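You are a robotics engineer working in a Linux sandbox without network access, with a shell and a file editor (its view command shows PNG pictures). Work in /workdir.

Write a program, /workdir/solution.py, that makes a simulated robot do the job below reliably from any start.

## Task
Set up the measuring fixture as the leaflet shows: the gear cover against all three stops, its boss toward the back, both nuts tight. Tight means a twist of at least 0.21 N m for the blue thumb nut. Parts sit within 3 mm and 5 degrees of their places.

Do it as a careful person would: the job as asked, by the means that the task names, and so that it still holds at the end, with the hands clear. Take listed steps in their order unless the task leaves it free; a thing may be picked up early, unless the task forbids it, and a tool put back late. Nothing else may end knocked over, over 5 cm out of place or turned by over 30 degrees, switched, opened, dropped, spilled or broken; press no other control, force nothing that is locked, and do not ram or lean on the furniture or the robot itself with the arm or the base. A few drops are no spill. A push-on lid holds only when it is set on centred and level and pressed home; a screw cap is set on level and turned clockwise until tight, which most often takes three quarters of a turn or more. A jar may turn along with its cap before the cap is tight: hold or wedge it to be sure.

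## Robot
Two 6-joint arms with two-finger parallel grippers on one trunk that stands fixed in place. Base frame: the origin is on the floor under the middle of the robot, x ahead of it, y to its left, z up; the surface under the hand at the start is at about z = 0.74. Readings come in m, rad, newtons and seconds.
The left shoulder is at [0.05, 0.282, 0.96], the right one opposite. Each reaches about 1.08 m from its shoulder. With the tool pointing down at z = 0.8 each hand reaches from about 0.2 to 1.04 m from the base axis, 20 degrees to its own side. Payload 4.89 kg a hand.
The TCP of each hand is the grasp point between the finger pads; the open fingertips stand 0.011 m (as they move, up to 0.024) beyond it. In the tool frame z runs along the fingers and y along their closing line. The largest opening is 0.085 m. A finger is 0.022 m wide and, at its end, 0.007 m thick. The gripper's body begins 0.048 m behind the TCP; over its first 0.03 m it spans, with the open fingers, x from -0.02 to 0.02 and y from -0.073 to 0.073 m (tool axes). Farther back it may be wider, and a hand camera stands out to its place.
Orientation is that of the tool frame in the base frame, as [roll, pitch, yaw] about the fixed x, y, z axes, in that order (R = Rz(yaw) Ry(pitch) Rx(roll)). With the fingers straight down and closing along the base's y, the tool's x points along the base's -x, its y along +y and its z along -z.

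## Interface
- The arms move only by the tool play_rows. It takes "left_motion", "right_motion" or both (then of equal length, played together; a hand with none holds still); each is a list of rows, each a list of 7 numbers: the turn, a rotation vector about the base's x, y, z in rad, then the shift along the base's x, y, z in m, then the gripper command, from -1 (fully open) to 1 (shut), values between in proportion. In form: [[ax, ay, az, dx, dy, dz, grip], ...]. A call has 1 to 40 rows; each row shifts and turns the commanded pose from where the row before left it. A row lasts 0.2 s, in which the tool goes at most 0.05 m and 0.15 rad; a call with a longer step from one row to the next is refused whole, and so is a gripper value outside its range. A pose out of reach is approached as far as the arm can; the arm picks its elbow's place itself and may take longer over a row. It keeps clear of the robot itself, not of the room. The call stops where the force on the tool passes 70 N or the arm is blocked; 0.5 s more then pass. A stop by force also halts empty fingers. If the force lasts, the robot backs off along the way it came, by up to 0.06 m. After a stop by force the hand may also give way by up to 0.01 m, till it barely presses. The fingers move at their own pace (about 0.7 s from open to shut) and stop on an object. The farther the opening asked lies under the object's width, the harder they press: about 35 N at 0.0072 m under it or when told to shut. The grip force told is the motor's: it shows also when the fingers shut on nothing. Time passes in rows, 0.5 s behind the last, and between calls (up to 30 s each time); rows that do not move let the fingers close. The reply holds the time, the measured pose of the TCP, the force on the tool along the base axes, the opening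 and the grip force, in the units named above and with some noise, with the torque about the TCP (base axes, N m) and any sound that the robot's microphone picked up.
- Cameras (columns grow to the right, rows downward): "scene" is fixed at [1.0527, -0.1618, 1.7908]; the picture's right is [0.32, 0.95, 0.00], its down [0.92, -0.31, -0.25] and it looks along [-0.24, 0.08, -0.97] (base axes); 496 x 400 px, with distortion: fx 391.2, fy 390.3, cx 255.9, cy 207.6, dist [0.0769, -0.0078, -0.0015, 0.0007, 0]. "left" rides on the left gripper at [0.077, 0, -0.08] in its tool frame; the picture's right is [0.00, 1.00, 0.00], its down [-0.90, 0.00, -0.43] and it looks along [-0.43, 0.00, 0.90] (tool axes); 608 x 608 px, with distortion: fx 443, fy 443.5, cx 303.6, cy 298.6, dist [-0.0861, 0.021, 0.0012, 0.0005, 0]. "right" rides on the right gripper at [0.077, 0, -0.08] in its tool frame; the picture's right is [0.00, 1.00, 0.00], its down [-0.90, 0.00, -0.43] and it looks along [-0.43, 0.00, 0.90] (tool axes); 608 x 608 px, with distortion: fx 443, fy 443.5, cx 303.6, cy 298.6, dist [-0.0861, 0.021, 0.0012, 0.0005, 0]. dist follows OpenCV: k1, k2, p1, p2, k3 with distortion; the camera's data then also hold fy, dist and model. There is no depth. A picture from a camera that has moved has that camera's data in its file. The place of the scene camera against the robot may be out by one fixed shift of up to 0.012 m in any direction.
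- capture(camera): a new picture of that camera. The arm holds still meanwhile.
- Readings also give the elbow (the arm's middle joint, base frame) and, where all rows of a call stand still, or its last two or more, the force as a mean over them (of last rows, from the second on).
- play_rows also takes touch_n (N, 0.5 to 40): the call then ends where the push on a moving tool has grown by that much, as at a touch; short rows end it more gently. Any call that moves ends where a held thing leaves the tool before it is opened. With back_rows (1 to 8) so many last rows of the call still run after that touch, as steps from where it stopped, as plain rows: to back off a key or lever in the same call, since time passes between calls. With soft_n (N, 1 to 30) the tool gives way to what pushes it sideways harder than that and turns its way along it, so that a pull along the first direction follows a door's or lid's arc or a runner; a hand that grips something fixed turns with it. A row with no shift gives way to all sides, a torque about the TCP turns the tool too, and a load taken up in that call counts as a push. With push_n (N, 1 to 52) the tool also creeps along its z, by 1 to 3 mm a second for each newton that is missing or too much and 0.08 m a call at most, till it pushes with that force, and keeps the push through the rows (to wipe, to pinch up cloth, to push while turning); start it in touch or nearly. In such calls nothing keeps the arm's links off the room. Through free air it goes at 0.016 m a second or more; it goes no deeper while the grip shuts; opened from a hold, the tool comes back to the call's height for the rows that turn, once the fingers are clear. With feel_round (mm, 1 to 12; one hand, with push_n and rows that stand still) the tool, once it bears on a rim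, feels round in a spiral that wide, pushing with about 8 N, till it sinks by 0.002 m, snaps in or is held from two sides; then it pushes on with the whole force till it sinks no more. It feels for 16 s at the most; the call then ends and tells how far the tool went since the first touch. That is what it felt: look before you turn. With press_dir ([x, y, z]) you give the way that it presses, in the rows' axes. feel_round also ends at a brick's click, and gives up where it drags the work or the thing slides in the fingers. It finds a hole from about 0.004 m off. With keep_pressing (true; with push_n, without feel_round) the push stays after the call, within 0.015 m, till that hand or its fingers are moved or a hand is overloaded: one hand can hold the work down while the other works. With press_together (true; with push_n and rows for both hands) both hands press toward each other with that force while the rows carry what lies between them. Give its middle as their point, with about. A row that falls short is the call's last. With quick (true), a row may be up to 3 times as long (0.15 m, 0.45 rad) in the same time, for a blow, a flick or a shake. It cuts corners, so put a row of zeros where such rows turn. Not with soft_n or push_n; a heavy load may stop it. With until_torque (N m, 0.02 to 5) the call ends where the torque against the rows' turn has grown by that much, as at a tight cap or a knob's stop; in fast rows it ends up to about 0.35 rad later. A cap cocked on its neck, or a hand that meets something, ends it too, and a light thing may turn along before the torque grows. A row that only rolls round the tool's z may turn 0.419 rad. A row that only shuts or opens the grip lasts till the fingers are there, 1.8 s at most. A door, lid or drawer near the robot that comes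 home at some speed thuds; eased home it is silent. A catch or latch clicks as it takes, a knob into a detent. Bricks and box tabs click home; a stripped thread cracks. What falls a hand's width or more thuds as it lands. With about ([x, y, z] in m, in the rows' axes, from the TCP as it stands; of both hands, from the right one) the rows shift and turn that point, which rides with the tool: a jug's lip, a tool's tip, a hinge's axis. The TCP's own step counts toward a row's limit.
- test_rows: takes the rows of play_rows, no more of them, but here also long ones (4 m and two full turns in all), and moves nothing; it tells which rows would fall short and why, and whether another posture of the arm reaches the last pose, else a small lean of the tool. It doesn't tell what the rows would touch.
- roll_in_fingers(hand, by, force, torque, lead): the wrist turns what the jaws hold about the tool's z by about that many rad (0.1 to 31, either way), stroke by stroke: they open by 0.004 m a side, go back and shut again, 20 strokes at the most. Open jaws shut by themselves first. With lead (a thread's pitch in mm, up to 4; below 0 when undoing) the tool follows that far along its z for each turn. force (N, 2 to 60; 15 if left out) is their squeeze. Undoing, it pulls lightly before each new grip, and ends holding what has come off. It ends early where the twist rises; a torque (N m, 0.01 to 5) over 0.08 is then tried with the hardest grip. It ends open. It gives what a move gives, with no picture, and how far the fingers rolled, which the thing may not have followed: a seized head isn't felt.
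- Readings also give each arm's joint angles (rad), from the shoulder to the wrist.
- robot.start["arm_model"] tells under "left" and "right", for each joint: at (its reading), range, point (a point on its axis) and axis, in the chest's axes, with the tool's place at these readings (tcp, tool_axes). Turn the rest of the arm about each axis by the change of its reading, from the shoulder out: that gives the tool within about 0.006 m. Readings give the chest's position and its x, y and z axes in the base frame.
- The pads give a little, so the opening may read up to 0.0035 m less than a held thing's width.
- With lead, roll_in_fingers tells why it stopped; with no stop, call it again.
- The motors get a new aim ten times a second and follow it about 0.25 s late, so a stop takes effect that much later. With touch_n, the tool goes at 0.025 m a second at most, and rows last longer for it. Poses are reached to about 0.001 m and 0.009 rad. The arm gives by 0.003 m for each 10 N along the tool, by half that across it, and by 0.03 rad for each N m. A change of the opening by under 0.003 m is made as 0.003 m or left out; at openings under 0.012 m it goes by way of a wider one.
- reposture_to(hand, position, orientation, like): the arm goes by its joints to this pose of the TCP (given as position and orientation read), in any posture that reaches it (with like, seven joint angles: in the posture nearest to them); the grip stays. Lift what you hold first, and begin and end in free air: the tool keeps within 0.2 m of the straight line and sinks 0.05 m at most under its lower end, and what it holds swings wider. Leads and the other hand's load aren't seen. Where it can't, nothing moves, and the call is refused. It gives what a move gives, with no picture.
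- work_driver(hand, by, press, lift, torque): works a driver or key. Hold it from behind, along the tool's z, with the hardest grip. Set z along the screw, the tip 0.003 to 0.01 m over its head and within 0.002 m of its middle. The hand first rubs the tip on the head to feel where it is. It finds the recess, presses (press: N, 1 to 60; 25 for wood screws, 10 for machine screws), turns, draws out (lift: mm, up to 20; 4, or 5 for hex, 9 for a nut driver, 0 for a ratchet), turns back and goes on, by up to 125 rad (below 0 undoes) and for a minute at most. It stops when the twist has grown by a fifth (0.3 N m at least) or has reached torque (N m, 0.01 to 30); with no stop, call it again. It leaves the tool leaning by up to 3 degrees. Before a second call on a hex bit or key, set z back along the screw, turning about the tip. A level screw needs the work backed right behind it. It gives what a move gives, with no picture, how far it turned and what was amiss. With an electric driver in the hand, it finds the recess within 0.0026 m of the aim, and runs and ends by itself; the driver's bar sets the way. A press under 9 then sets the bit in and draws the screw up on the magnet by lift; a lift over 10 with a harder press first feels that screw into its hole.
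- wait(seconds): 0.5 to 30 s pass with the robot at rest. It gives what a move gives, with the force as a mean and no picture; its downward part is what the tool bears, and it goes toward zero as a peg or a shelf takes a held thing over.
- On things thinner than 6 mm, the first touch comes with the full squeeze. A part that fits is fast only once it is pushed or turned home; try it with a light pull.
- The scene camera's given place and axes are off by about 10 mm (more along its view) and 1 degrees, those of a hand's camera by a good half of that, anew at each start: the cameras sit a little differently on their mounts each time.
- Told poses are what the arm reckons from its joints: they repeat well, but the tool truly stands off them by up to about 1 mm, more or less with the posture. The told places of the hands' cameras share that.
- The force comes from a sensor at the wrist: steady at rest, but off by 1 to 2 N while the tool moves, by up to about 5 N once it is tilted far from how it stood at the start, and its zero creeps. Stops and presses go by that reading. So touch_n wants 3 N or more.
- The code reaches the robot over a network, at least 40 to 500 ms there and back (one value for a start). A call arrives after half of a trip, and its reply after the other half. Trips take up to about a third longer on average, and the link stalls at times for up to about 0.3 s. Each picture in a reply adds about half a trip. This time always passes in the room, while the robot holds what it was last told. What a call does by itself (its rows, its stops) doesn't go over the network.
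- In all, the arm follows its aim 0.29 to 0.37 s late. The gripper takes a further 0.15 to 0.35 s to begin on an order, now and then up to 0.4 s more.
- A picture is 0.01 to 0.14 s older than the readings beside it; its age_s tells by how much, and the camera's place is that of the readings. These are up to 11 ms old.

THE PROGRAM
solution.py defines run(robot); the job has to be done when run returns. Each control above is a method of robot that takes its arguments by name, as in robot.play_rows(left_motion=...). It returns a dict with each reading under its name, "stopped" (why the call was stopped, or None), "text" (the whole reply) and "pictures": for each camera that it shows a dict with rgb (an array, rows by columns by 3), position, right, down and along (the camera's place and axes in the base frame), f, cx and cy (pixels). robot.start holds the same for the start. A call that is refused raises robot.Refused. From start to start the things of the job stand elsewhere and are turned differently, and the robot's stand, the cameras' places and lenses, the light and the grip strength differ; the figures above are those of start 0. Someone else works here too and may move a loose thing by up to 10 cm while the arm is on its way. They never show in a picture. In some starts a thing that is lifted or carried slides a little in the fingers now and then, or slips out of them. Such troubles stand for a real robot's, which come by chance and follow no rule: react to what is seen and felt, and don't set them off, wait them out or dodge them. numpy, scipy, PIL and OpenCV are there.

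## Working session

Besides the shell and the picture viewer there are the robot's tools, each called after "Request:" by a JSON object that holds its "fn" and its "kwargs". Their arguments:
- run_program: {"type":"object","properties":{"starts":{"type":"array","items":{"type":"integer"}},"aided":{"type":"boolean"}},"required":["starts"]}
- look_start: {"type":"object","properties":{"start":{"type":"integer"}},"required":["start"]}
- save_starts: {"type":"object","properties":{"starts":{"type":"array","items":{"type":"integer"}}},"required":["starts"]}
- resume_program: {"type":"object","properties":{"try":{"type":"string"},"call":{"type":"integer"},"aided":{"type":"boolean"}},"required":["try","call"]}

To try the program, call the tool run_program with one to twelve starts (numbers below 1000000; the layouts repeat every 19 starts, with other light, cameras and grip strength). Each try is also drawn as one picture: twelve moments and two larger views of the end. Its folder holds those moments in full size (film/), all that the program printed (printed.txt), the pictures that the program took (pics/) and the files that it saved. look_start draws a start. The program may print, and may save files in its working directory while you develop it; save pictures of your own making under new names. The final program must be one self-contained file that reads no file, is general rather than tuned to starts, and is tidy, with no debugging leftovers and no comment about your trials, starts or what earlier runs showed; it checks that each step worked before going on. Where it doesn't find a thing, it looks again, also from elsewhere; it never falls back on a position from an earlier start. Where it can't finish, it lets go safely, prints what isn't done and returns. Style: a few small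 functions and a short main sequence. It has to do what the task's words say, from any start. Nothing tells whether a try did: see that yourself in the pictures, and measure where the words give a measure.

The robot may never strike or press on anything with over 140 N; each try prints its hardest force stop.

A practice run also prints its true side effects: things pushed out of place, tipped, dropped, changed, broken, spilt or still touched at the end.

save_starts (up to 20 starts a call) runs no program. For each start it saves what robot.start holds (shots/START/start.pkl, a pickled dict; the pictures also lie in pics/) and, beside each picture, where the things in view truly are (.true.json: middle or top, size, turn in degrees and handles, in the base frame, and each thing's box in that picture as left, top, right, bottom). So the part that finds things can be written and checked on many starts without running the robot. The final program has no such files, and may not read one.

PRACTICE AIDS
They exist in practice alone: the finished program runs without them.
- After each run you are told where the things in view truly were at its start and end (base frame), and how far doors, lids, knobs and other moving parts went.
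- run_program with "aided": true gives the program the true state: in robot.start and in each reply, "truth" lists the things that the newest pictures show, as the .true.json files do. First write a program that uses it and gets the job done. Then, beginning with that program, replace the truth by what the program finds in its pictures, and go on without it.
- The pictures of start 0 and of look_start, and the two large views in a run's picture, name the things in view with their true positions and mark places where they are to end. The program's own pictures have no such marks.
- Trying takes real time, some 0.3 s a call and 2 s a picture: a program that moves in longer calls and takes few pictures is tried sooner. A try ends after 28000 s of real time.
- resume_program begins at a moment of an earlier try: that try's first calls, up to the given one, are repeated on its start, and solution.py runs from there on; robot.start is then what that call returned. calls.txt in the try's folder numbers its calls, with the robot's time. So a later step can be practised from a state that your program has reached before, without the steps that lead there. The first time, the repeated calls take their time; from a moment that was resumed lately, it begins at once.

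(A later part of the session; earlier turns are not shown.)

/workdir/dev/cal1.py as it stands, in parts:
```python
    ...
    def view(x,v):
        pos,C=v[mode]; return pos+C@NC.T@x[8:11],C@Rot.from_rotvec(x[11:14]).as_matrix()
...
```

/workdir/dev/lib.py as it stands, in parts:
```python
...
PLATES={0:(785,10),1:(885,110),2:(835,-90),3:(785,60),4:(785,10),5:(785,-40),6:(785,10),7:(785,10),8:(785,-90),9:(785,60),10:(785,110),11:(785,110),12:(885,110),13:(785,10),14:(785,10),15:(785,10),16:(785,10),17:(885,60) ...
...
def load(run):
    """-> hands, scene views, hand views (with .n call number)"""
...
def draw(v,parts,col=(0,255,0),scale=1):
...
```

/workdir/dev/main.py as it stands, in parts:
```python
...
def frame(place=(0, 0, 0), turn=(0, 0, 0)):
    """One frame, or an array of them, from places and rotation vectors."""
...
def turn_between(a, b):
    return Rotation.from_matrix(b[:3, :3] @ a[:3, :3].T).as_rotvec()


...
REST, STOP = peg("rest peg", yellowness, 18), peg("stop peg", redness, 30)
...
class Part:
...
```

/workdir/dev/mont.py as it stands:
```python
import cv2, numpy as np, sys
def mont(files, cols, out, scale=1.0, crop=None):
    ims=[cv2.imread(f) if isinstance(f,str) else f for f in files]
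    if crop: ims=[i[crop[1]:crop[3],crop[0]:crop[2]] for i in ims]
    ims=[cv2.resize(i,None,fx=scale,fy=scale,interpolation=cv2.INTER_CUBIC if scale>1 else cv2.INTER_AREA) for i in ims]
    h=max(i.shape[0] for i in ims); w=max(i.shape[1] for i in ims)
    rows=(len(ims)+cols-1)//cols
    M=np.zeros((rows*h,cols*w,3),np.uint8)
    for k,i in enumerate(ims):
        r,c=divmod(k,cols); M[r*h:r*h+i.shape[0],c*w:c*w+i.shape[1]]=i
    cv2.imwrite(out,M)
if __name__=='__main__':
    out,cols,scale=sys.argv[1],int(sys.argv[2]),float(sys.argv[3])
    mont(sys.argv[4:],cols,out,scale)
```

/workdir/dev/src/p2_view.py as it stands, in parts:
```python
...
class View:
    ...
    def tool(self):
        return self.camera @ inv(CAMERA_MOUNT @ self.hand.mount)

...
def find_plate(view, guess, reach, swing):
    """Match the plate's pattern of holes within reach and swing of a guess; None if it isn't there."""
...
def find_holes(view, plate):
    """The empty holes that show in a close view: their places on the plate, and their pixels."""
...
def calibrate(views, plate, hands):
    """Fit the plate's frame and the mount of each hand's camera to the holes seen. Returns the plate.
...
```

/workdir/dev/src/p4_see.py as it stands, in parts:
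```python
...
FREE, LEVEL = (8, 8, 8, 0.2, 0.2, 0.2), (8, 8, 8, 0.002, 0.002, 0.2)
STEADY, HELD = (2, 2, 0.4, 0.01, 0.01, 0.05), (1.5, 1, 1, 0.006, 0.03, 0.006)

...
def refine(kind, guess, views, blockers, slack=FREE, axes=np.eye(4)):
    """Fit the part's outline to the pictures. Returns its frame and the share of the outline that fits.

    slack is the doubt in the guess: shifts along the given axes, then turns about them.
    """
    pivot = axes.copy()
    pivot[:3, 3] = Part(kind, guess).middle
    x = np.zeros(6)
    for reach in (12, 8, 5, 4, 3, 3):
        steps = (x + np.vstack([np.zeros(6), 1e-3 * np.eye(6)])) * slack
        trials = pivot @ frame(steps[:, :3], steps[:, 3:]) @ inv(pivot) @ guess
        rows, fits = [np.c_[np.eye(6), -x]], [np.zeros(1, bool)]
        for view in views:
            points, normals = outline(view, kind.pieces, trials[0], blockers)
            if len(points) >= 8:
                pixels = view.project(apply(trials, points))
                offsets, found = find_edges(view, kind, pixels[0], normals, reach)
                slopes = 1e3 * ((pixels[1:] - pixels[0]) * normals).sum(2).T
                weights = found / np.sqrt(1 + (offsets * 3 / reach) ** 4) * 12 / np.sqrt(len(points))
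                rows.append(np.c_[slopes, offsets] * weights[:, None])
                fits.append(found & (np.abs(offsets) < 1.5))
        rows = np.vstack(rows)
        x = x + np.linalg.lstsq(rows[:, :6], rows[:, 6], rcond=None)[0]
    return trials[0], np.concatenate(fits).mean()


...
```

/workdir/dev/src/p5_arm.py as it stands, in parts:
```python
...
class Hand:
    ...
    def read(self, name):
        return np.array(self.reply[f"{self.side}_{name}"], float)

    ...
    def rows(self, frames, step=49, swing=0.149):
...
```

```bash
cd /workdir; cat runs/011_start0/printed.txt | tail; grep -v "^#" runs/011_start0/trace.txt | cut -c1-170
```

```text
found rest peg [-134.68 -291.14    4.9 ] [0. 0. 1.] [ 0.93  0.38 -0.  ] (np.float64(0.8297872340425532), 4)
found rest peg [-176.96 -207.51   -4.8 ] [0. 0. 1.] [ 1.  0. -0.] (np.float64(0.7058823529411765), 2)
found rest peg [ -23.56 -370.99   -3.28] [0. 0. 1.] [ 0.84  0.54 -0.  ] (np.float64(0.8446601941747572), 4)
found stop peg [ -45.57 -294.88   10.96] [-0.  0.  1.] [ 0.96 -0.29  0.  ] (np.float64(0.9754098360655737), 5)
found stop peg [ -86.51 -340.93   11.32] [-0.  0.  1.] [0.97 0.24 0.  ] (np.float64(0.984251968503937), 4)
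found stop peg [-130.11  -58.12   10.89] [-0. -0.  1.] [ 0.97 -0.25  0.  ] (np.float64(0.9940119760479041), 7)
found gear cover [-74.95 285.15  -2.77] [ 0. -0.  1.] [ 0.77 -0.64 -0.  ] (np.float64(0.7709090909090909), 2)
found strap clamp [ 122.38 -215.66   -8.59] [-0.08 -0.47  0.88] [-0.14 -0.87 -0.48] (np.float64(0.936986301369863), 5)
found strap clamp [ 160.76 -371.82  -13.36] [-0.06  0.32  0.94] [-0.18  0.93 -0.33] (np.float64(0.8804780876494024), 3)
found thumb nut [ 69.8  270.14  -7.4 ] [0. 0. 1.] [ 1.    0.01 -0.  ] (np.float64(0.935672514619883), 4)
found thumb nut [ 46.87 196.13  -7.14] [-0. -0.  1.] [0.97 0.24 0.  ] (np.float64(0.9065934065934066), 6)
PLAN rest peg right 3.0 16 30 [-0. -0. -1.] [ 15.02 -29.99   0.  ]
check rest peg 0.91 [ 1.08  0.77 -0.51] [-0.06 -0.25 -1.18]
held rest peg 0.68 [-1.29  0.71  1.08] [ 0.01  9.57 -0.01]
held rest peg 0.6 [-5.    0.76  5.42] [-0.05  1.07  0.02]
held rest peg 0.64 [ 1.8  -0.14 -2.32] [ 0.    1.53 -0.01]
lowered 1.8029217295481885
check rest peg 0.87 [ 0.93 -0.53 -0.16] [-0.74  0.    0.06]
PLAN rest peg left 3.0 16 30 [-0. -0. -1.] [14.98 30.01  0.  ]
check rest peg 0.95 [-0.75  0.35 -0.76] [-0.25 -0.65  0.95]
held rest peg 0.79 [-0.56  0.72  1.18] [0.16 3.36 0.08]
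lowered -0.9943825588266009
check rest peg 0.86 [-0.25 -0.08 -0.22] [ 0.22  1.11 -1.18]
PLAN rest peg right 3.0 16 30 [-0. -0. -1.] [-15.    -0.01   0.  ]
check rest peg 0.95 [ 0.96  0.01 -0.3 ] [ 0.39 -0.33  0.57]
held rest peg 0.62 [0.45 0.47 0.36] [-0.26 -0.13  0.01]
lowered 0.06479482236306922
check rest peg 0.98 [ 0.29 -0.05 -0.3 ] [-0.13 -0.14  0.55]
PLAN stop peg right 2.9 16 30 [ 0. -0. -1.] [-14.95 -60.01   0.  ]
check stop peg 0.99 [0.6  0.4  0.36] [-0.09  0.23  1.43]
held stop peg 0.72 [-0.8   0.7   1.72] [ 1.06  1.01 -0.01]
lowered -0.13442858073267416
check stop peg 0.99 [-0.07 -0.16 -0.15] [-0.08  0.38 -0.82]
PLAN stop peg right 2.9 16 30 [ 0. -0. -1.] [-44.98 -30.04   0.  ]
check stop peg 0.98 [ 0.7   0.37 -0.15] [-0.17  0.48 -1.32]
held stop peg 0.77 [-2.22  1.    2.41] [ 0.84  3.03 -0.03]
lowered 0.18167429350273778
check stop peg 0.99 [ 0.02 -0.   -0.05] [-0.07  0.49  0.07]
PLAN stop peg left 2.9 16 30 [ 0.  0. -1.] [-45.02  29.96   0.  ]
check stop peg 0.98 [ 0.27  0.05 -0.35] [0.16 0.33 3.87]
held stop peg 0.65 [ 2.65  0.2  -0.25] [-0.41 -5.41 -0.03]
lowered 4.435135534281358
check stop peg 0.98 [ 0.09 -0.03 -0.21] [-0.01  0.09 -0.09]
PLAN gear cover left 3.8 32 46 [ 0.15 -0.21 -0.97] [-3.  -2.5 18. ]
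check gear cover 0.92 [-0.16 -0.66 -1.03] [ 0.1  -0.09 -0.01]
held gear cover 0.87 [-0.05  1.48 -0.08] [-0.29 -0.31 -0.03]
lowered 3.033147183827168
check gear cover 0.8 [ 0.76  0.98 -1.42] [-3.08 -0.51  0.37]
nudged 13.993224580695836
nudged 14.44683151062196
nudged 11.892635652237162
check gear cover 0.58 [-3.48 -4.55 -0.78] [ 1.26  0.42 -0.42]
cover [[ 0.   -1.   -0.   -5.73]
 [ 1.    0.    0.03 -6.07]
 [-0.03 -0.    1.   15.8 ]]
PLAN strap clamp right 4.4 22 36 [ 0.06  0.31 -0.95] [ 15.05 -59.99   0.  ]
check strap clamp 0.99 [ 0.71 -0.29 -0.78] [ 0.26  0.32 -0.41]
held strap clamp 0.38 [3.   0.51 2.56] [ 0.14 -9.59  0.15]
lowered -0.6390456357355561
check strap clamp 0.9 [-0.59  0.09 -0.69] [-0.7   0.12 -0.05]
PLAN strap clamp right 4.9 22 36 [ 0.09 -0.48 -0.87] [14.95 60.01  0.  ]
check strap clamp 0.93 [-0.19 -1.42 -0.25] [-0.    1.51 -0.91]
held strap clamp 0.64 [ 0.54  0.53 -0.15] [-0.14 -1.83 -0.19]
lowered 8.664303427020286
felt [-0.08  0.77 -1.14]
check strap clamp 0.93 [ 0.93 -0.18 -0.3 ] [-0.56 -1.66 -0.03]
PLAN thumb nut left 3.7 28 42 [ 0.17  0.   -0.98] [14.95 60.01 47.5 ]
check thumb nut 0.84 [-0.69  0.95  0.54] [ 0.35 -0.18  0.57]
held thumb nut 0.72 [0.53 0.74 0.87] [ 0.05  0.39 -0.01]
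lowered 0.6384247698576928
check thumb nut 0.84 [-0.35  0.12  0.57] [-0.13 -0.11  0.4 ]
stroke left 5.94 [-0.  0. -1.]
check thumb nut 0.78 [ 0.93 -0.46  0.61] [ 0.13 -0.04  2.19]
turned 5.83
turned 11.66
turned 17.490000000000002
turned 23.32
turned 29.15
turned 34.98
turned 37.949999999999996
PROBE held -0.01 open 0.0
PROBE open 0.01 shut 0.03
PROBE 0 -0.014 0.05
PROBE 1 -0.046 0.04
PROBE 2 -0.072 0.06
PROBE 3 -0.107 0.07
PROBE 4 -0.135 0.06
PROBE 5 -0.165 0.05
PROBE 6 -0.196 0.06
PROBE 7 -0.222 0.04
PROBE 8 -0.255 0.06
PROBE 9 -0.287 0.08
PROBE 10 -0.317 0.08
PROBE 11 -0.345 0.07
PROBE 12 -0.376 0.09
PROBE 13 -0.403 0.08
PROBE 14 -0.437 0.12
PROBE 15 -0.465 0.12
PROBE 16 -0.493 0.11
PROBE 17 -0.524 0.11
PROBE 18 -0.556 0.12
PROBE 19 -0.583 0.13
PROBE 20 -0.615 0.12
PROBE 21 -0.643 0.13
PROBE 22 -0.676 0.11
PROBE 23 -0.708 0.11
PLAN thumb nut left 3.7 28 42 [ 0.17 -0.   -0.98] [ 15.05 -59.99  47.5 ]
check thumb nut 0.83 [-1.28  0.19  0.8 ] [-0.24 -0.08 -2.54]
held thumb nut 0.69 [-0.75  0.72  1.32] [ 0.02  0.1  -0.  ]
lowered 11.883966596294727
felt [-0.78  0.65 -0.12]
check thumb nut 0.93 [-0.55  0.03  0.79] [ 0.12 -0.04 -0.86]
stroke left 5.83 [-0.  0. -1.]
check thumb nut 0.78 [ 1.05 -0.41  0.51] [0.06 0.01 2.03]
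turned 5.72
turned 11.44
turned 17.16
turned 22.88
turned 28.599999999999998
turned 34.32
turned 37.84
PROBE held -0.02 open 0.0
PROBE open 0.0 shut 0.04
PROBE 0 -0.016 0.04
PROBE 1 -0.051 0.01
PROBE 2 -0.079 0.05
PROBE 3 -0.111 0.09
PROBE 4 -0.138 0.07
PROBE 5 -0.17 0.1
PROBE 6 -0.196 0.07
PROBE 7 -0.227 0.09
PROBE 8 -0.257 0.07
PROBE 9 -0.29 0.08
PROBE 10 -0.318 0.09
PROBE 11 -0.35 0.08
PROBE 12 -0.381 0.11
PROBE 13 -0.407 0.11
PROBE 14 -0.439 0.1
PROBE 15 -0.467 0.14
PROBE 16 -0.5 0.11
PROBE 17 -0.529 0.14
PROBE 18 -0.557 0.13
PROBE 19 -0.589 0.15
PROBE 20 -0.615 0.15
PROBE 21 -0.646 0.16
PROBE 22 -0.676 0.18
PROBE 23 -0.707 0.17
```

View /workdir/runs/011_start0/film.png

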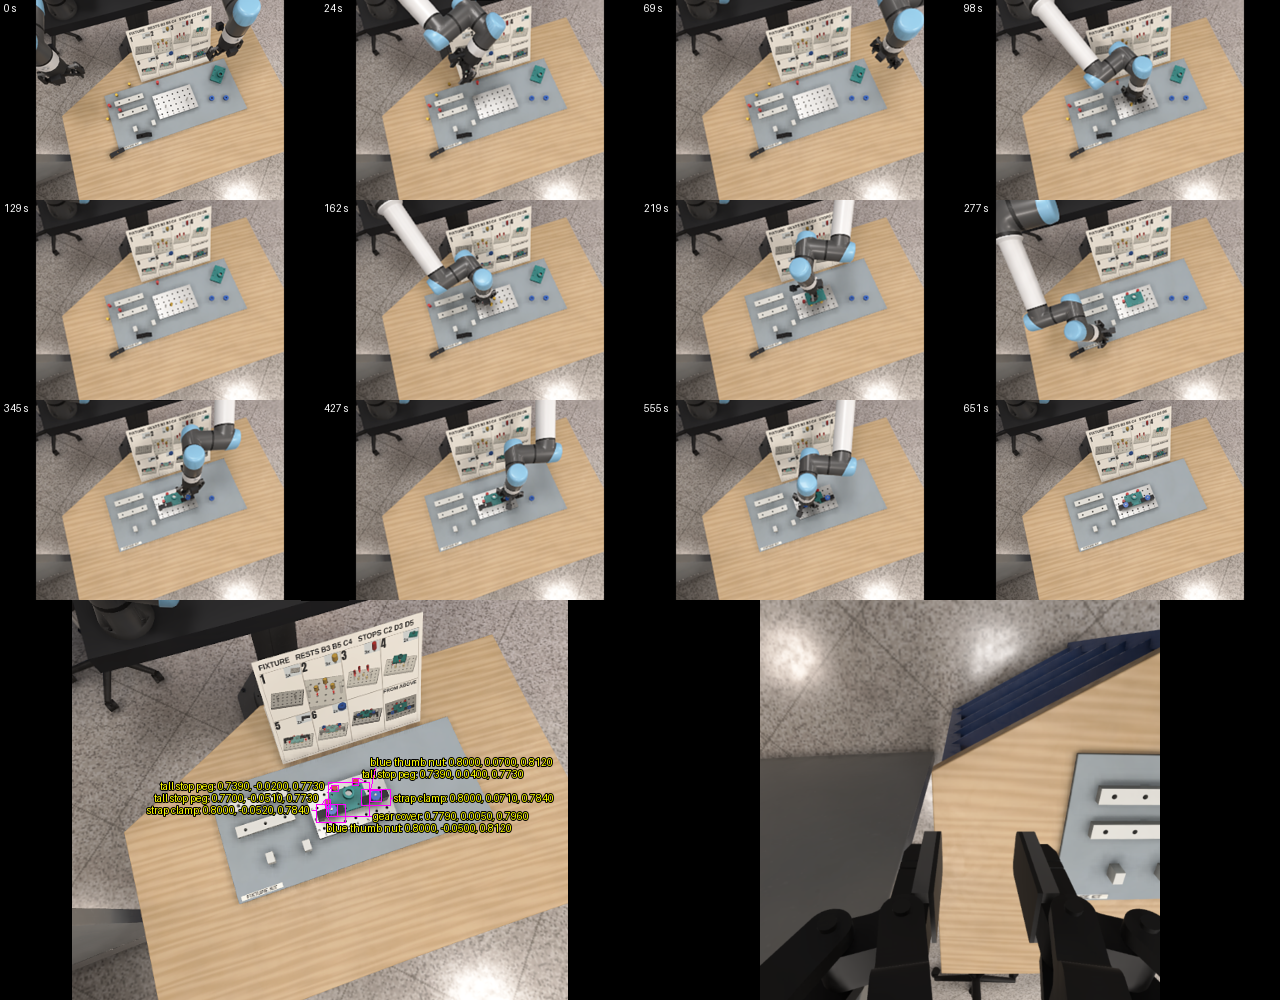

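```bash
cd /workdir; ls -la --time-style=full-iso runs/011_start0 runs/011_start8 | cut -c30-120; grep -v "^#" runs/011_start8/trace.txt | grep -v "^found\|^PROBE [0-9]* \|^turned" | cut -c1-150; grep -B12 -A6 "PROBE held" runs/011_start0/trace.txt | cut -c1-260 | head -24
```

```text
4096 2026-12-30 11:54:05.128602768 +0000 .
4096 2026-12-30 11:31:37.732545937 +0000 ..
7362 1970-01-01 00:00:00.000000000 +0000 calls.txt
4096 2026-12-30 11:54:05.088602766 +0000 film
7773 1970-01-01 00:00:00.000000000 +0000 film.png
9859 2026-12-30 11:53:45.534800203 +0000 log.pkl
4096 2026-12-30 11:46:02.548864130 +0000 pics
   0 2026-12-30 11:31:38.014817438 +0000 printed.txt
2373 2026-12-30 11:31:37.735740118 +0000 solution.py
5525 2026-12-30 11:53:45.531100491 +0000 trace.txt



4096 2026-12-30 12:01:51.984622459 +0000 .
4096 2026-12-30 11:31:37.732545937 +0000 ..
8119 1970-01-01 00:00:00.000000000 +0000 calls.txt
4096 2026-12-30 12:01:51.944622457 +0000 film
6412 1970-01-01 00:00:00.000000000 +0000 film.png
5937 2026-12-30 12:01:30.508621553 +0000 log.pkl
4096 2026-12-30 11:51:09.227750044 +0000 pics
   0 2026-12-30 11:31:37.807688090 +0000 printed.txt
2373 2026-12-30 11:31:37.535518695 +0000 solution.py
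9233 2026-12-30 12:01:30.504621553 +0000 trace.txt
PLAN rest peg right 3.0 16 30 [-0. -0. -1.] [ 15.01 -29.99   0.  ]
check rest peg 0.84 [-1.51  0.85 -1.25] [-0.22 -1.83 -1.19]
held rest peg 0.61 [-0.53  0.05  1.46] [-0.17  0.09 -0.01]
lowered 1.0082152334508692
check rest peg 0.93 [ 0.07 -0.01  0.11] [ 0.41  0.49 -0.88]
PLAN rest peg right 3.0 16 30 [-0. -0. -1.] [14.99 30.01  0.  ]
check rest peg 0.87 [ 0.23  0.12 -0.76] [ 0.09 -0.78 -0.44]
held rest peg 0.69 [-0.07  0.16 -0.02] [-0.08  2.47  0.02]
lowered -0.43386781372009864
check rest peg 0.95 [ 0.05 -0.15 -0.21] [-0.28  0.2   3.97]
PLAN rest peg right 2.9 16 30 [-0. -0. -1.] [-15.    -0.01   0.  ]
check rest peg 0.85 [-0.6   0.91 -0.66] [-0.51 -0.44  0.6 ]
held rest peg 0.51 [-5.9   0.73  7.17] [ -0.08 -13.43   0.02]
held rest peg 0.64 [-5.06  0.24  2.19] [ 0.59 14.43  0.05]
held rest peg 0.66 [-0.2   0.1   0.26] [ 0.03 -0.43  0.01]
lowered 1.0441744373282518
check rest peg 0.51 [-2.65  1.19  0.37] [0.58 0.08 0.56]
PLAN rest peg left 4.4 16 30 [ 0.24 -0.23 -0.94] [-15.    -0.01   0.  ]
check rest peg 0.46 [-0.68 -3.69  0.51] [-0.26  0.43  0.66]
held rest peg 0.6 [-3.73 -0.88 -4.66] [-0.1   1.53 -0.02]
held rest peg 0.66 [ 1.04  0.03 -1.24] [-0.18  1.34  0.07]
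lowered 7.870110808889422
felt [ 0.19 -0.93  7.87]
held rest peg 0.65 [ 0.54 -0.01 -1.08] [-0.16  0.36  0.06]
MISHAP the rest peg can't be put down as it is held
PLAN rest peg right 3.2 16 30 [ 0. -0. -1.] [-15.    -0.01   0.  ]
check rest peg 0.91 [-0.09  0.08  0.11] [-0.06  0.37 -0.63]
held rest peg 0.6 [ 1.05 -0.01 -0.56] [-0.13 -2.2   0.01]
lowered 1.4255342716091945
check rest peg 0.95 [0.11 0.06 0.12] [-0.37  0.54 -1.03]
PLAN stop peg right 2.9 16 30 [-0. -0. -1.] [-14.97 -60.01   0.  ]
check stop peg 0.98 [-0.47  0.36 -0.38] [-0.07  0.14  4.27]
held stop peg 0.8 [-2.66  0.43  2.39] [-0.11  2.84 -0.  ]
lowered 0.546650739724214
check stop peg 0.98 [-0.07  0.11 -0.11] [-0.12  0.36  0.49]
PLAN stop peg right 2.9 16 30 [-0. -0. -1.] [-44.99 -30.02   0.  ]
check stop peg 0.97 [-0.54  0.62 -0.27] [-0.06  0.19 -2.15]
held stop peg 0.7 [-2.41  0.54  3.02] [ 0.19  3.13 -0.  ]
lowered -0.8806456689147808
check stop peg 0.97 [-0.04  0.19 -0.01] [0.04 0.4  0.93]
PLAN stop peg right 2.9 16 30 [ 0.  0. -1.] [-45.01  29.98   0.  ]
check stop peg 0.98 [ 0.12  0.36 -0.28] [-0.16  0.33  4.07]
held stop peg 0.8 [-2.18  0.42  2.61] [0.61 2.91 0.01]
lowered -0.2833575141072515
check stop peg 0.97 [-0.01 -0.06 -0.12] [-0.09  0.36 -0.74]
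PLAN gear cover left 3.8 32 46 [ 0.01  0.25 -0.97] [-3.  -2.5 18. ]
check gear cover 0.93 [ 0.57  0.78 -0.98] [ 0.1  -0.13 -0.11]
held gear cover 0.89 [-0.18 -1.17  0.93] [ 0.15  0.04 -0.27]
lowered -0.7567339354712885
check gear cover 0.94 [ 0.02  0.6  -0.73] [ 0.14  0.3  -0.35]
nudged 14.508469472078794
nudged 15.23038795142742
nudged 10.934833516742621
check gear cover 0.94 [-3.55 -3.78 -0.12] [-0.1  -0.14  0.24]
cover [[ 0.   -1.    0.   -6.53]
 [ 1.    0.   -0.   -5.68]
 [ 0.    0.    1.   17.15]]
PLAN strap clamp right 4.1 22 36 [-0.  0. -1.] [ 15.03 -59.99   0.  ]
check strap clamp 0.91 [-0.79  0.73 -0.72] [0.66 0.89 0.  ]
held strap clamp 0.59 [0.36 0.03 0.08] [-0.04 -0.44 -0.02]
lowered -0.8306551480652615
check strap clamp 0.98 [-0.25 -0.11 -0.48] [0.67 1.04 0.22]
PLAN strap clamp right 4.8 22 36 [-0.22  0.24 -0.95] [14.97 60.01  0.  ]
check strap clamp 0.99 [-1.06  0.16 -0.78] [-0.12  0.92  0.18]
held strap clamp 0.54 [0.05 0.08 1.16] [ 0.32 -0.51 -0.03]
lowered -0.5325866565730166
check strap clamp 0.8 [-0.67  0.09 -0.67] [ 0.52  0.13 -0.37]
PLAN thumb nut left 3.7 28 42 [ 0.17 -0.04 -0.98] [14.97 60.01 47.5 ]
check thumb nut 0.91 [ 0.42 -0.44  0.6 ] [-0.23  0.07  0.38]
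held thumb nut 0.58 [ 0.94 -0.28 -0.24] [-0.01  0.41 -0.01]
lowered 13.486350763464202
felt [-0.89  0.07  1.59]
check thumb nut 0.86 [-0.07  0.08  0.5 ] [-0.07  0.01 -1.62]
stroke left 5.94 [-0.  0. -1.]
check thumb nut 0.88 [ 0.56 -0.27  0.5 ] [ 0.07 -0.07 -2.01]
PROBE held -0.04 open -0.01
PROBE open -0.01 shut 0.03
PLAN thumb nut left 3.7 28 42 [ 0.32 -0.11 -0.94] [ 15.03 -59.99  47.5 ]
check thumb nut 0.86 [-0.04 -0.66  0.83] [-0.34 -0.07 -1.26]
held thumb nut 0.7 [-0.56 -0.33  1.52] [-0.07  0.22  0.  ]
lowered 1.0422976192851365
check thumb nut 0.7 [ 0.19 -0.34  1.  ] [-0.34 -0.29 -1.22]
stroke right 5.94 [-0.  0. -1.]
check thumb nut 0.84 [0.74 0.37 0.51] [0.04 0.04 2.99]
PROBE held -0.02 open 0.02
PROBE open 0.02 shut 0.05
turned 29.15
#191 t=403.1 l 16 {'quick': True} p [800.5  68.3 834. ] F [0.0, -0.7, 0.1] [0.08, 0.01, 0.0] w 36.3  
#192 t=405.0 l 1  p [800.8  69.3 834.2] F [0.8, 2.0, -0.1] [0.11, -0.02, -0.02] w 27.7  
#193 t=409.0 l 14 {'quick': True, 'until_torque': 0.15} p [799.9  69.5 832.9] F [-2.8, 3.9, 0.9] [0.07, 0.04, 0.04] w 27.1  
turned 34.98
#194 t=413.5 l 16 {'quick': True} p [800.5  68.4 833.8] F [0.1, -0.7, 0.5] [0.11, 0.0, 0.01] w 36.3  
#195 t=415.1 l 1  p [800.9  69.4 833.9] F [0.6, 1.9, 0.4] [0.08, -0.02, -0.02] w 27.7  
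#196 t=417.4 l 14 {'quick': True, 'until_torque': 0.15} p [800.1  69.8 833.2] F [3.1, -1.5, 0.4] [0.14, 0.0, -0.11] w 27.1 stopped in row 9 (left hand): the torque grew by the amount asked; the commanded pose is now the measured one 
turned 37.949999999999996
#197 t=418.8 l 3  p [800.1  69.8 833.2] F [2.9, -1.0, 0.4] [0.06, -0.03, -0.01] w 27.1  
#198 t=420.1 l 1  p [798.9  69.9 833.5] F [0.4, -0.6, 0.6] [0.08, 0.08, 0.0] w 36.3  
#199 t=421.4 l 3  p [798.9  69.9 833.5] F [0.3, -0.4, 0.0] [0.06, 0.05, 0.0] w 36.3  
PROBE held -0.01 open 0.0
#200 t=423.8 l 8 {'quick': True} p [799.1  69.6 833.1] F [-0.3, -0.6, 0.2] [0.09, -0.04, 0.01] w 36.3  
#201 t=425.3 l 3  p [799.   69.6 833. ] F [-0.4, -0.4, 0.4] [0.07, -0.06, 0.01] w 36.3  
#202 t=426.9 l 1  p [799.3  70.1 833.3] F [1.2, 1.4, 0.3] [0.19, -0.03, 0.03] w 27.7  
#203 t=428.2 l 3  p [799.3  70.1 833.3] F [1.0, 1.7, 0.9] [0.16, -0.02, 0.03] w 27.7  
PROBE open 0.01 shut 0.03
#204 t=429.1 l 1  p [799.3  70.1 833.3] F [1.2, 2.0, 0.4] [0.12, 0.03, 0.12] w 27.7  
--
turned 28.599999999999998
#284 t=564.4 l 15 {'quick': True} p [799.6 -50.8 833.1] F [0.0, -0.9, 0.4] [0.13, 0.0, -0.01] w 37.0  
#285 t=565.7 l 1  p [799.9 -50.5 833.2] F [-0.2, -0.3, 0.4] [0.09, -0.06, -0.01] w 27.7  
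#286 t=569.3 l 14 {'quick': True, 'until_torque': 0.15} p [799.6 -50.5 831.9] F [-0.1, 0.1, 0.8] [0.14, -0.02, -0.01] w 27.7  
```

```bash
cd /workdir/dev; cat > t_pics.py <<'EOF'
from lib import *
# t_pics.py run pattern -> pictures taken just before trace lines matching pattern
run,pat=sys.argv[1:3]; hs,S,V=load(run); byn={v.n:v for v in V}; last=None; tiles=[]
for l in open(f'/workdir/runs/{run}/trace.txt'):
    m=re.match(r'#(\d+) capture',l)
    if m: last=int(m[1])
    elif re.match(pat,l) and last in byn:
        im=byn[last].rgb[...,::-1].astype(np.uint8).copy()
        if len(sys.argv)>3: x0,y0,x1,y1=map(int,sys.argv[3].split(',')); im=im[y0:y1,x0:x1].copy()
        cv2.putText(im,f'{last} '+l[:34],(3,14),0,.45,(0,255,0),1); tiles.append(im)
mont(tiles[:20],5,'a.png',min(1,300/tiles[0].shape[1]))
EOF
python3 t_pics.py 011_start8 held 130,170,480,520
```

```text
(no output)
```

View /workdir/dev/a.png

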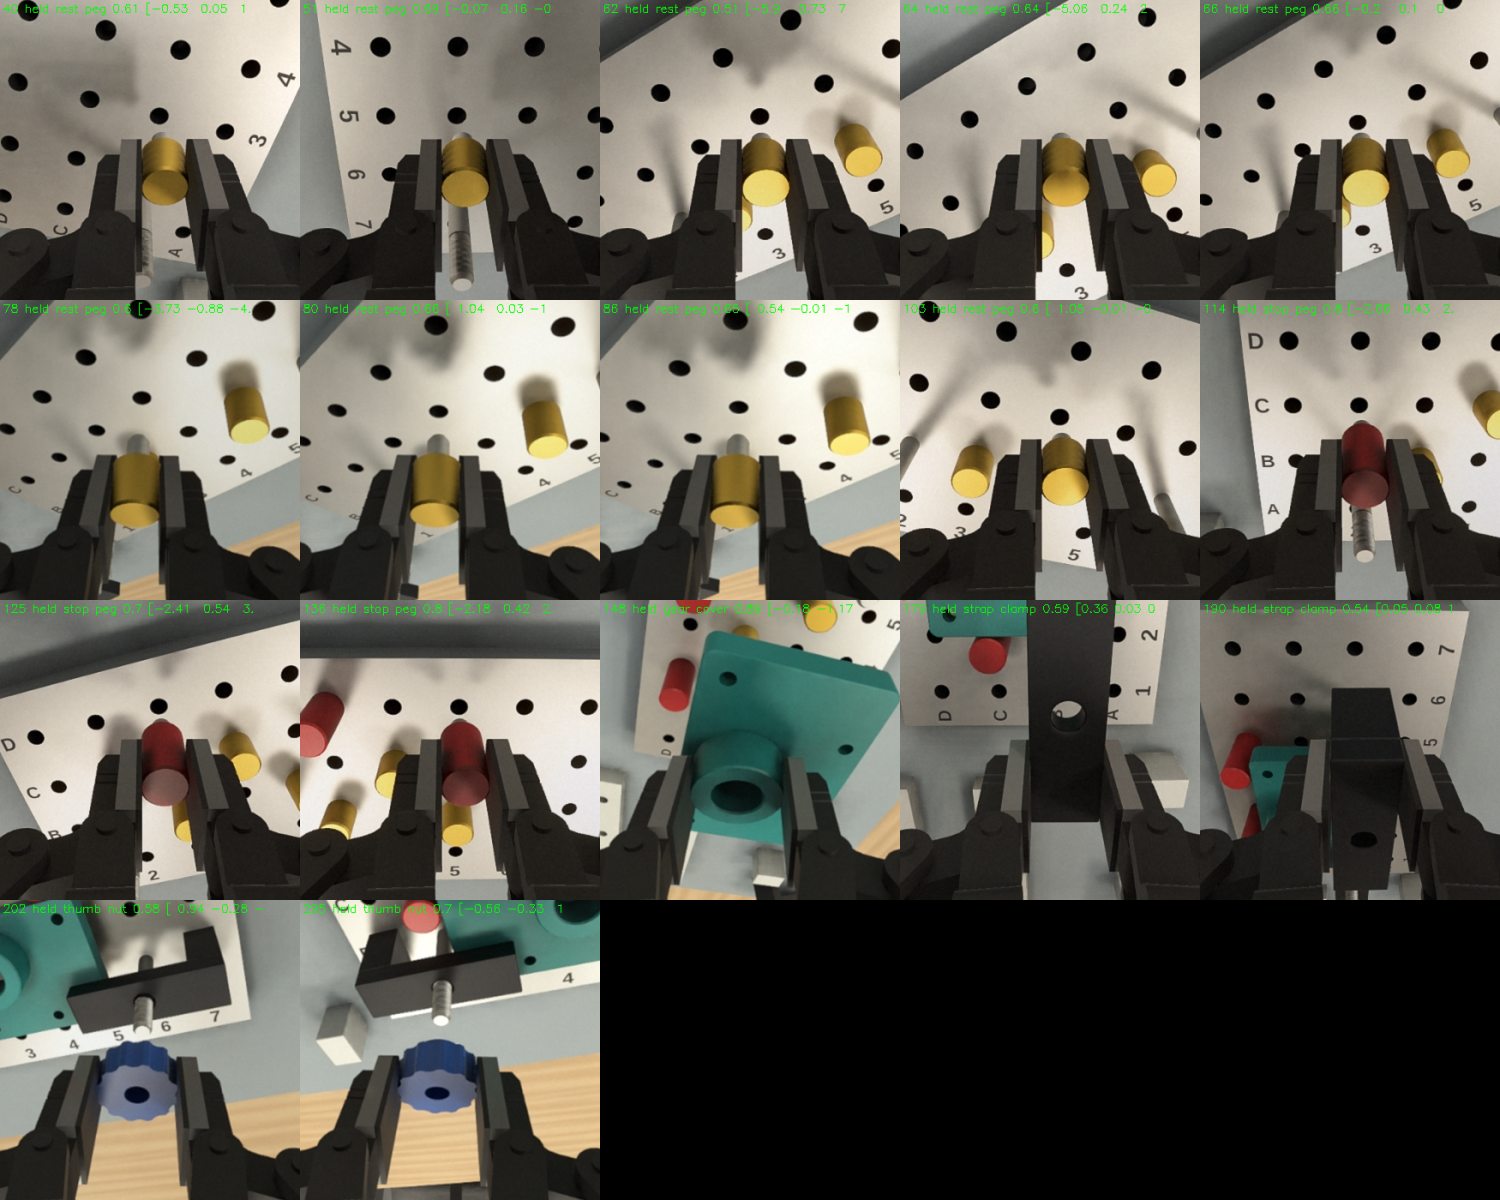

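```bash
cd /workdir/dev; python3 - <<'EOF'
p='src/p4_see.py'; s=open(p).read()
old=s[s.index("                weights = found /"):s.index("        rows = np.vstack(rows)")]
new='''                grain = norm(pivot[:3, 3] - view.eye) / view.focus[0]
                weights = found / np.sqrt(1 + (offsets * 3 / reach) ** 4) * min(10, 9 * grain) / np.sqrt(len(points))
                rows.append(np.c_[slopes, offsets] * weights[:, None])
                fits.append(found & (np.abs(offsets) < max(1.5, 0.6 / grain)))
'''
s=s.replace(old,new).replace("(1.5, 1, 1, 0.006, 0.03, 0.006)","(1.2, 1, 0.5, 0.006, 0.015, 0.01)")
open(p,'w').write(s)
EOF
cat > t_held0.py <<'EOF'
from lib import *
tiles=[]
for run,i in(('011_start0',0),('011_start8',8)):
    hs,S,V=load(run); P0=frame((*PLATES[i],764)); U=V[:14]
    for k,v in enumerate(U):
        if k in (0,1,2,3,8,9,10,11): v.holes=find_holes(v,find_plate(v,P0,30,0.05))
    P=calibrate(U,P0,hs)
    for v in U: v.holes=find_holes(v,P)
    P=calibrate(U,P,hs); print([h.mount[:3,3] for h in hs])
    byn={v.n:v for v in V}
    for l in open(f'/workdir/runs/{run}/trace.txt'):
        m=re.match(r'#(\d+) capture',l)
        if m: last=int(m[1])
        elif re.match('held (rest|stop)',l):
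            v=byn[last]; v.camera=v.told@v.hand.mount; kind=REST if 'rest' in l else STOP; held=inv(kind.grasps[4].frame)
            w,fit=refine(kind,v.tool@held,[v],[],HELD,v.tool); h=inv(v.tool)@w
            print(last,kind.name,round(fit,2),(h@inv(held)@frame(15*Z))[:3,3]-15*Z,np.degrees(turn_between(held,h)))
            if len(tiles)<4 or kind is STOP and len(tiles)<8: tiles.append(draw(v,[Part(kind,w)],scale=3)[870:1260,760:1150])
mont(tiles,4,'a.png')
EOF
python3 t_held0.py
```

```text
[array([-6.54,  3.26,  3.63]), array([3.57, 0.47, 4.01])]
40 rest peg 0.71 [ 0.33  0.53 -0.03] [-0.01  0.06  0.  ]
42 rest peg 0.54 [0.21 0.49 0.01] [-0.01  0.01  0.  ]
44 rest peg 0.67 [ 0.33  0.53 -0.04] [-0.01  0.07  0.  ]
56 rest peg 0.84 [0.57 0.66 0.09] [-0.01  0.04  0.01]
68 rest peg 0.68 [0.61 0.43 0.09] [-0.01 -0.02  0.  ]
79 stop peg 0.73 [0.56 0.21 0.11] [ 0.06 -0.17 -0.  ]
90 stop peg 0.71 [0.13 0.42 0.02] [ 0.02 -0.02  0.  ]
102 stop peg 0.52 [0.39 0.36 0.04] [-0.01  0.02 -0.  ]
[array([-7.05,  5.47, -3.02]), array([ 4.92,  0.35, -7.66])]
40 rest peg 0.68 [ 0.38 -0.05  0.16] [-0.01 -0.11  0.  ]
51 rest peg 0.81 [ 0.19  0.2  -0.03] [-0.   0.1 -0. ]
62 rest peg 0.57 [ 0.17  0.02 -0.03] [-0.    0.06 -0.  ]
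64 rest peg 0.77 [0.19 0.11 0.02] [0.   0.02 0.  ]
66 rest peg 0.6 [ 0.17 -0.02 -0.03] [-0.01  0.06 -0.  ]
78 rest peg 0.51 [ 0.17 -0.71 -0.01] [-0.    0.04 -0.  ]
80 rest peg 0.57 [ 0.25 -0.71 -0.  ] [-0.    0.04  0.  ]
86 rest peg 0.56 [-0.08 -0.72 -0.03] [-0.01  0.02  0.  ]
103 rest peg 0.62 [ 0.45 -0.02  0.07] [-0.  0. -0.]
114 stop peg 0.82 [-0.45  0.3  -0.01] [-0.03  0.06 -0.  ]
125 stop peg 0.7 [0.19 0.38 0.07] [ 0.03 -0.01  0.  ]
136 stop peg 0.78 [ 0.16 -0.06  0.05] [ 0.01  0.   -0.  ]
```

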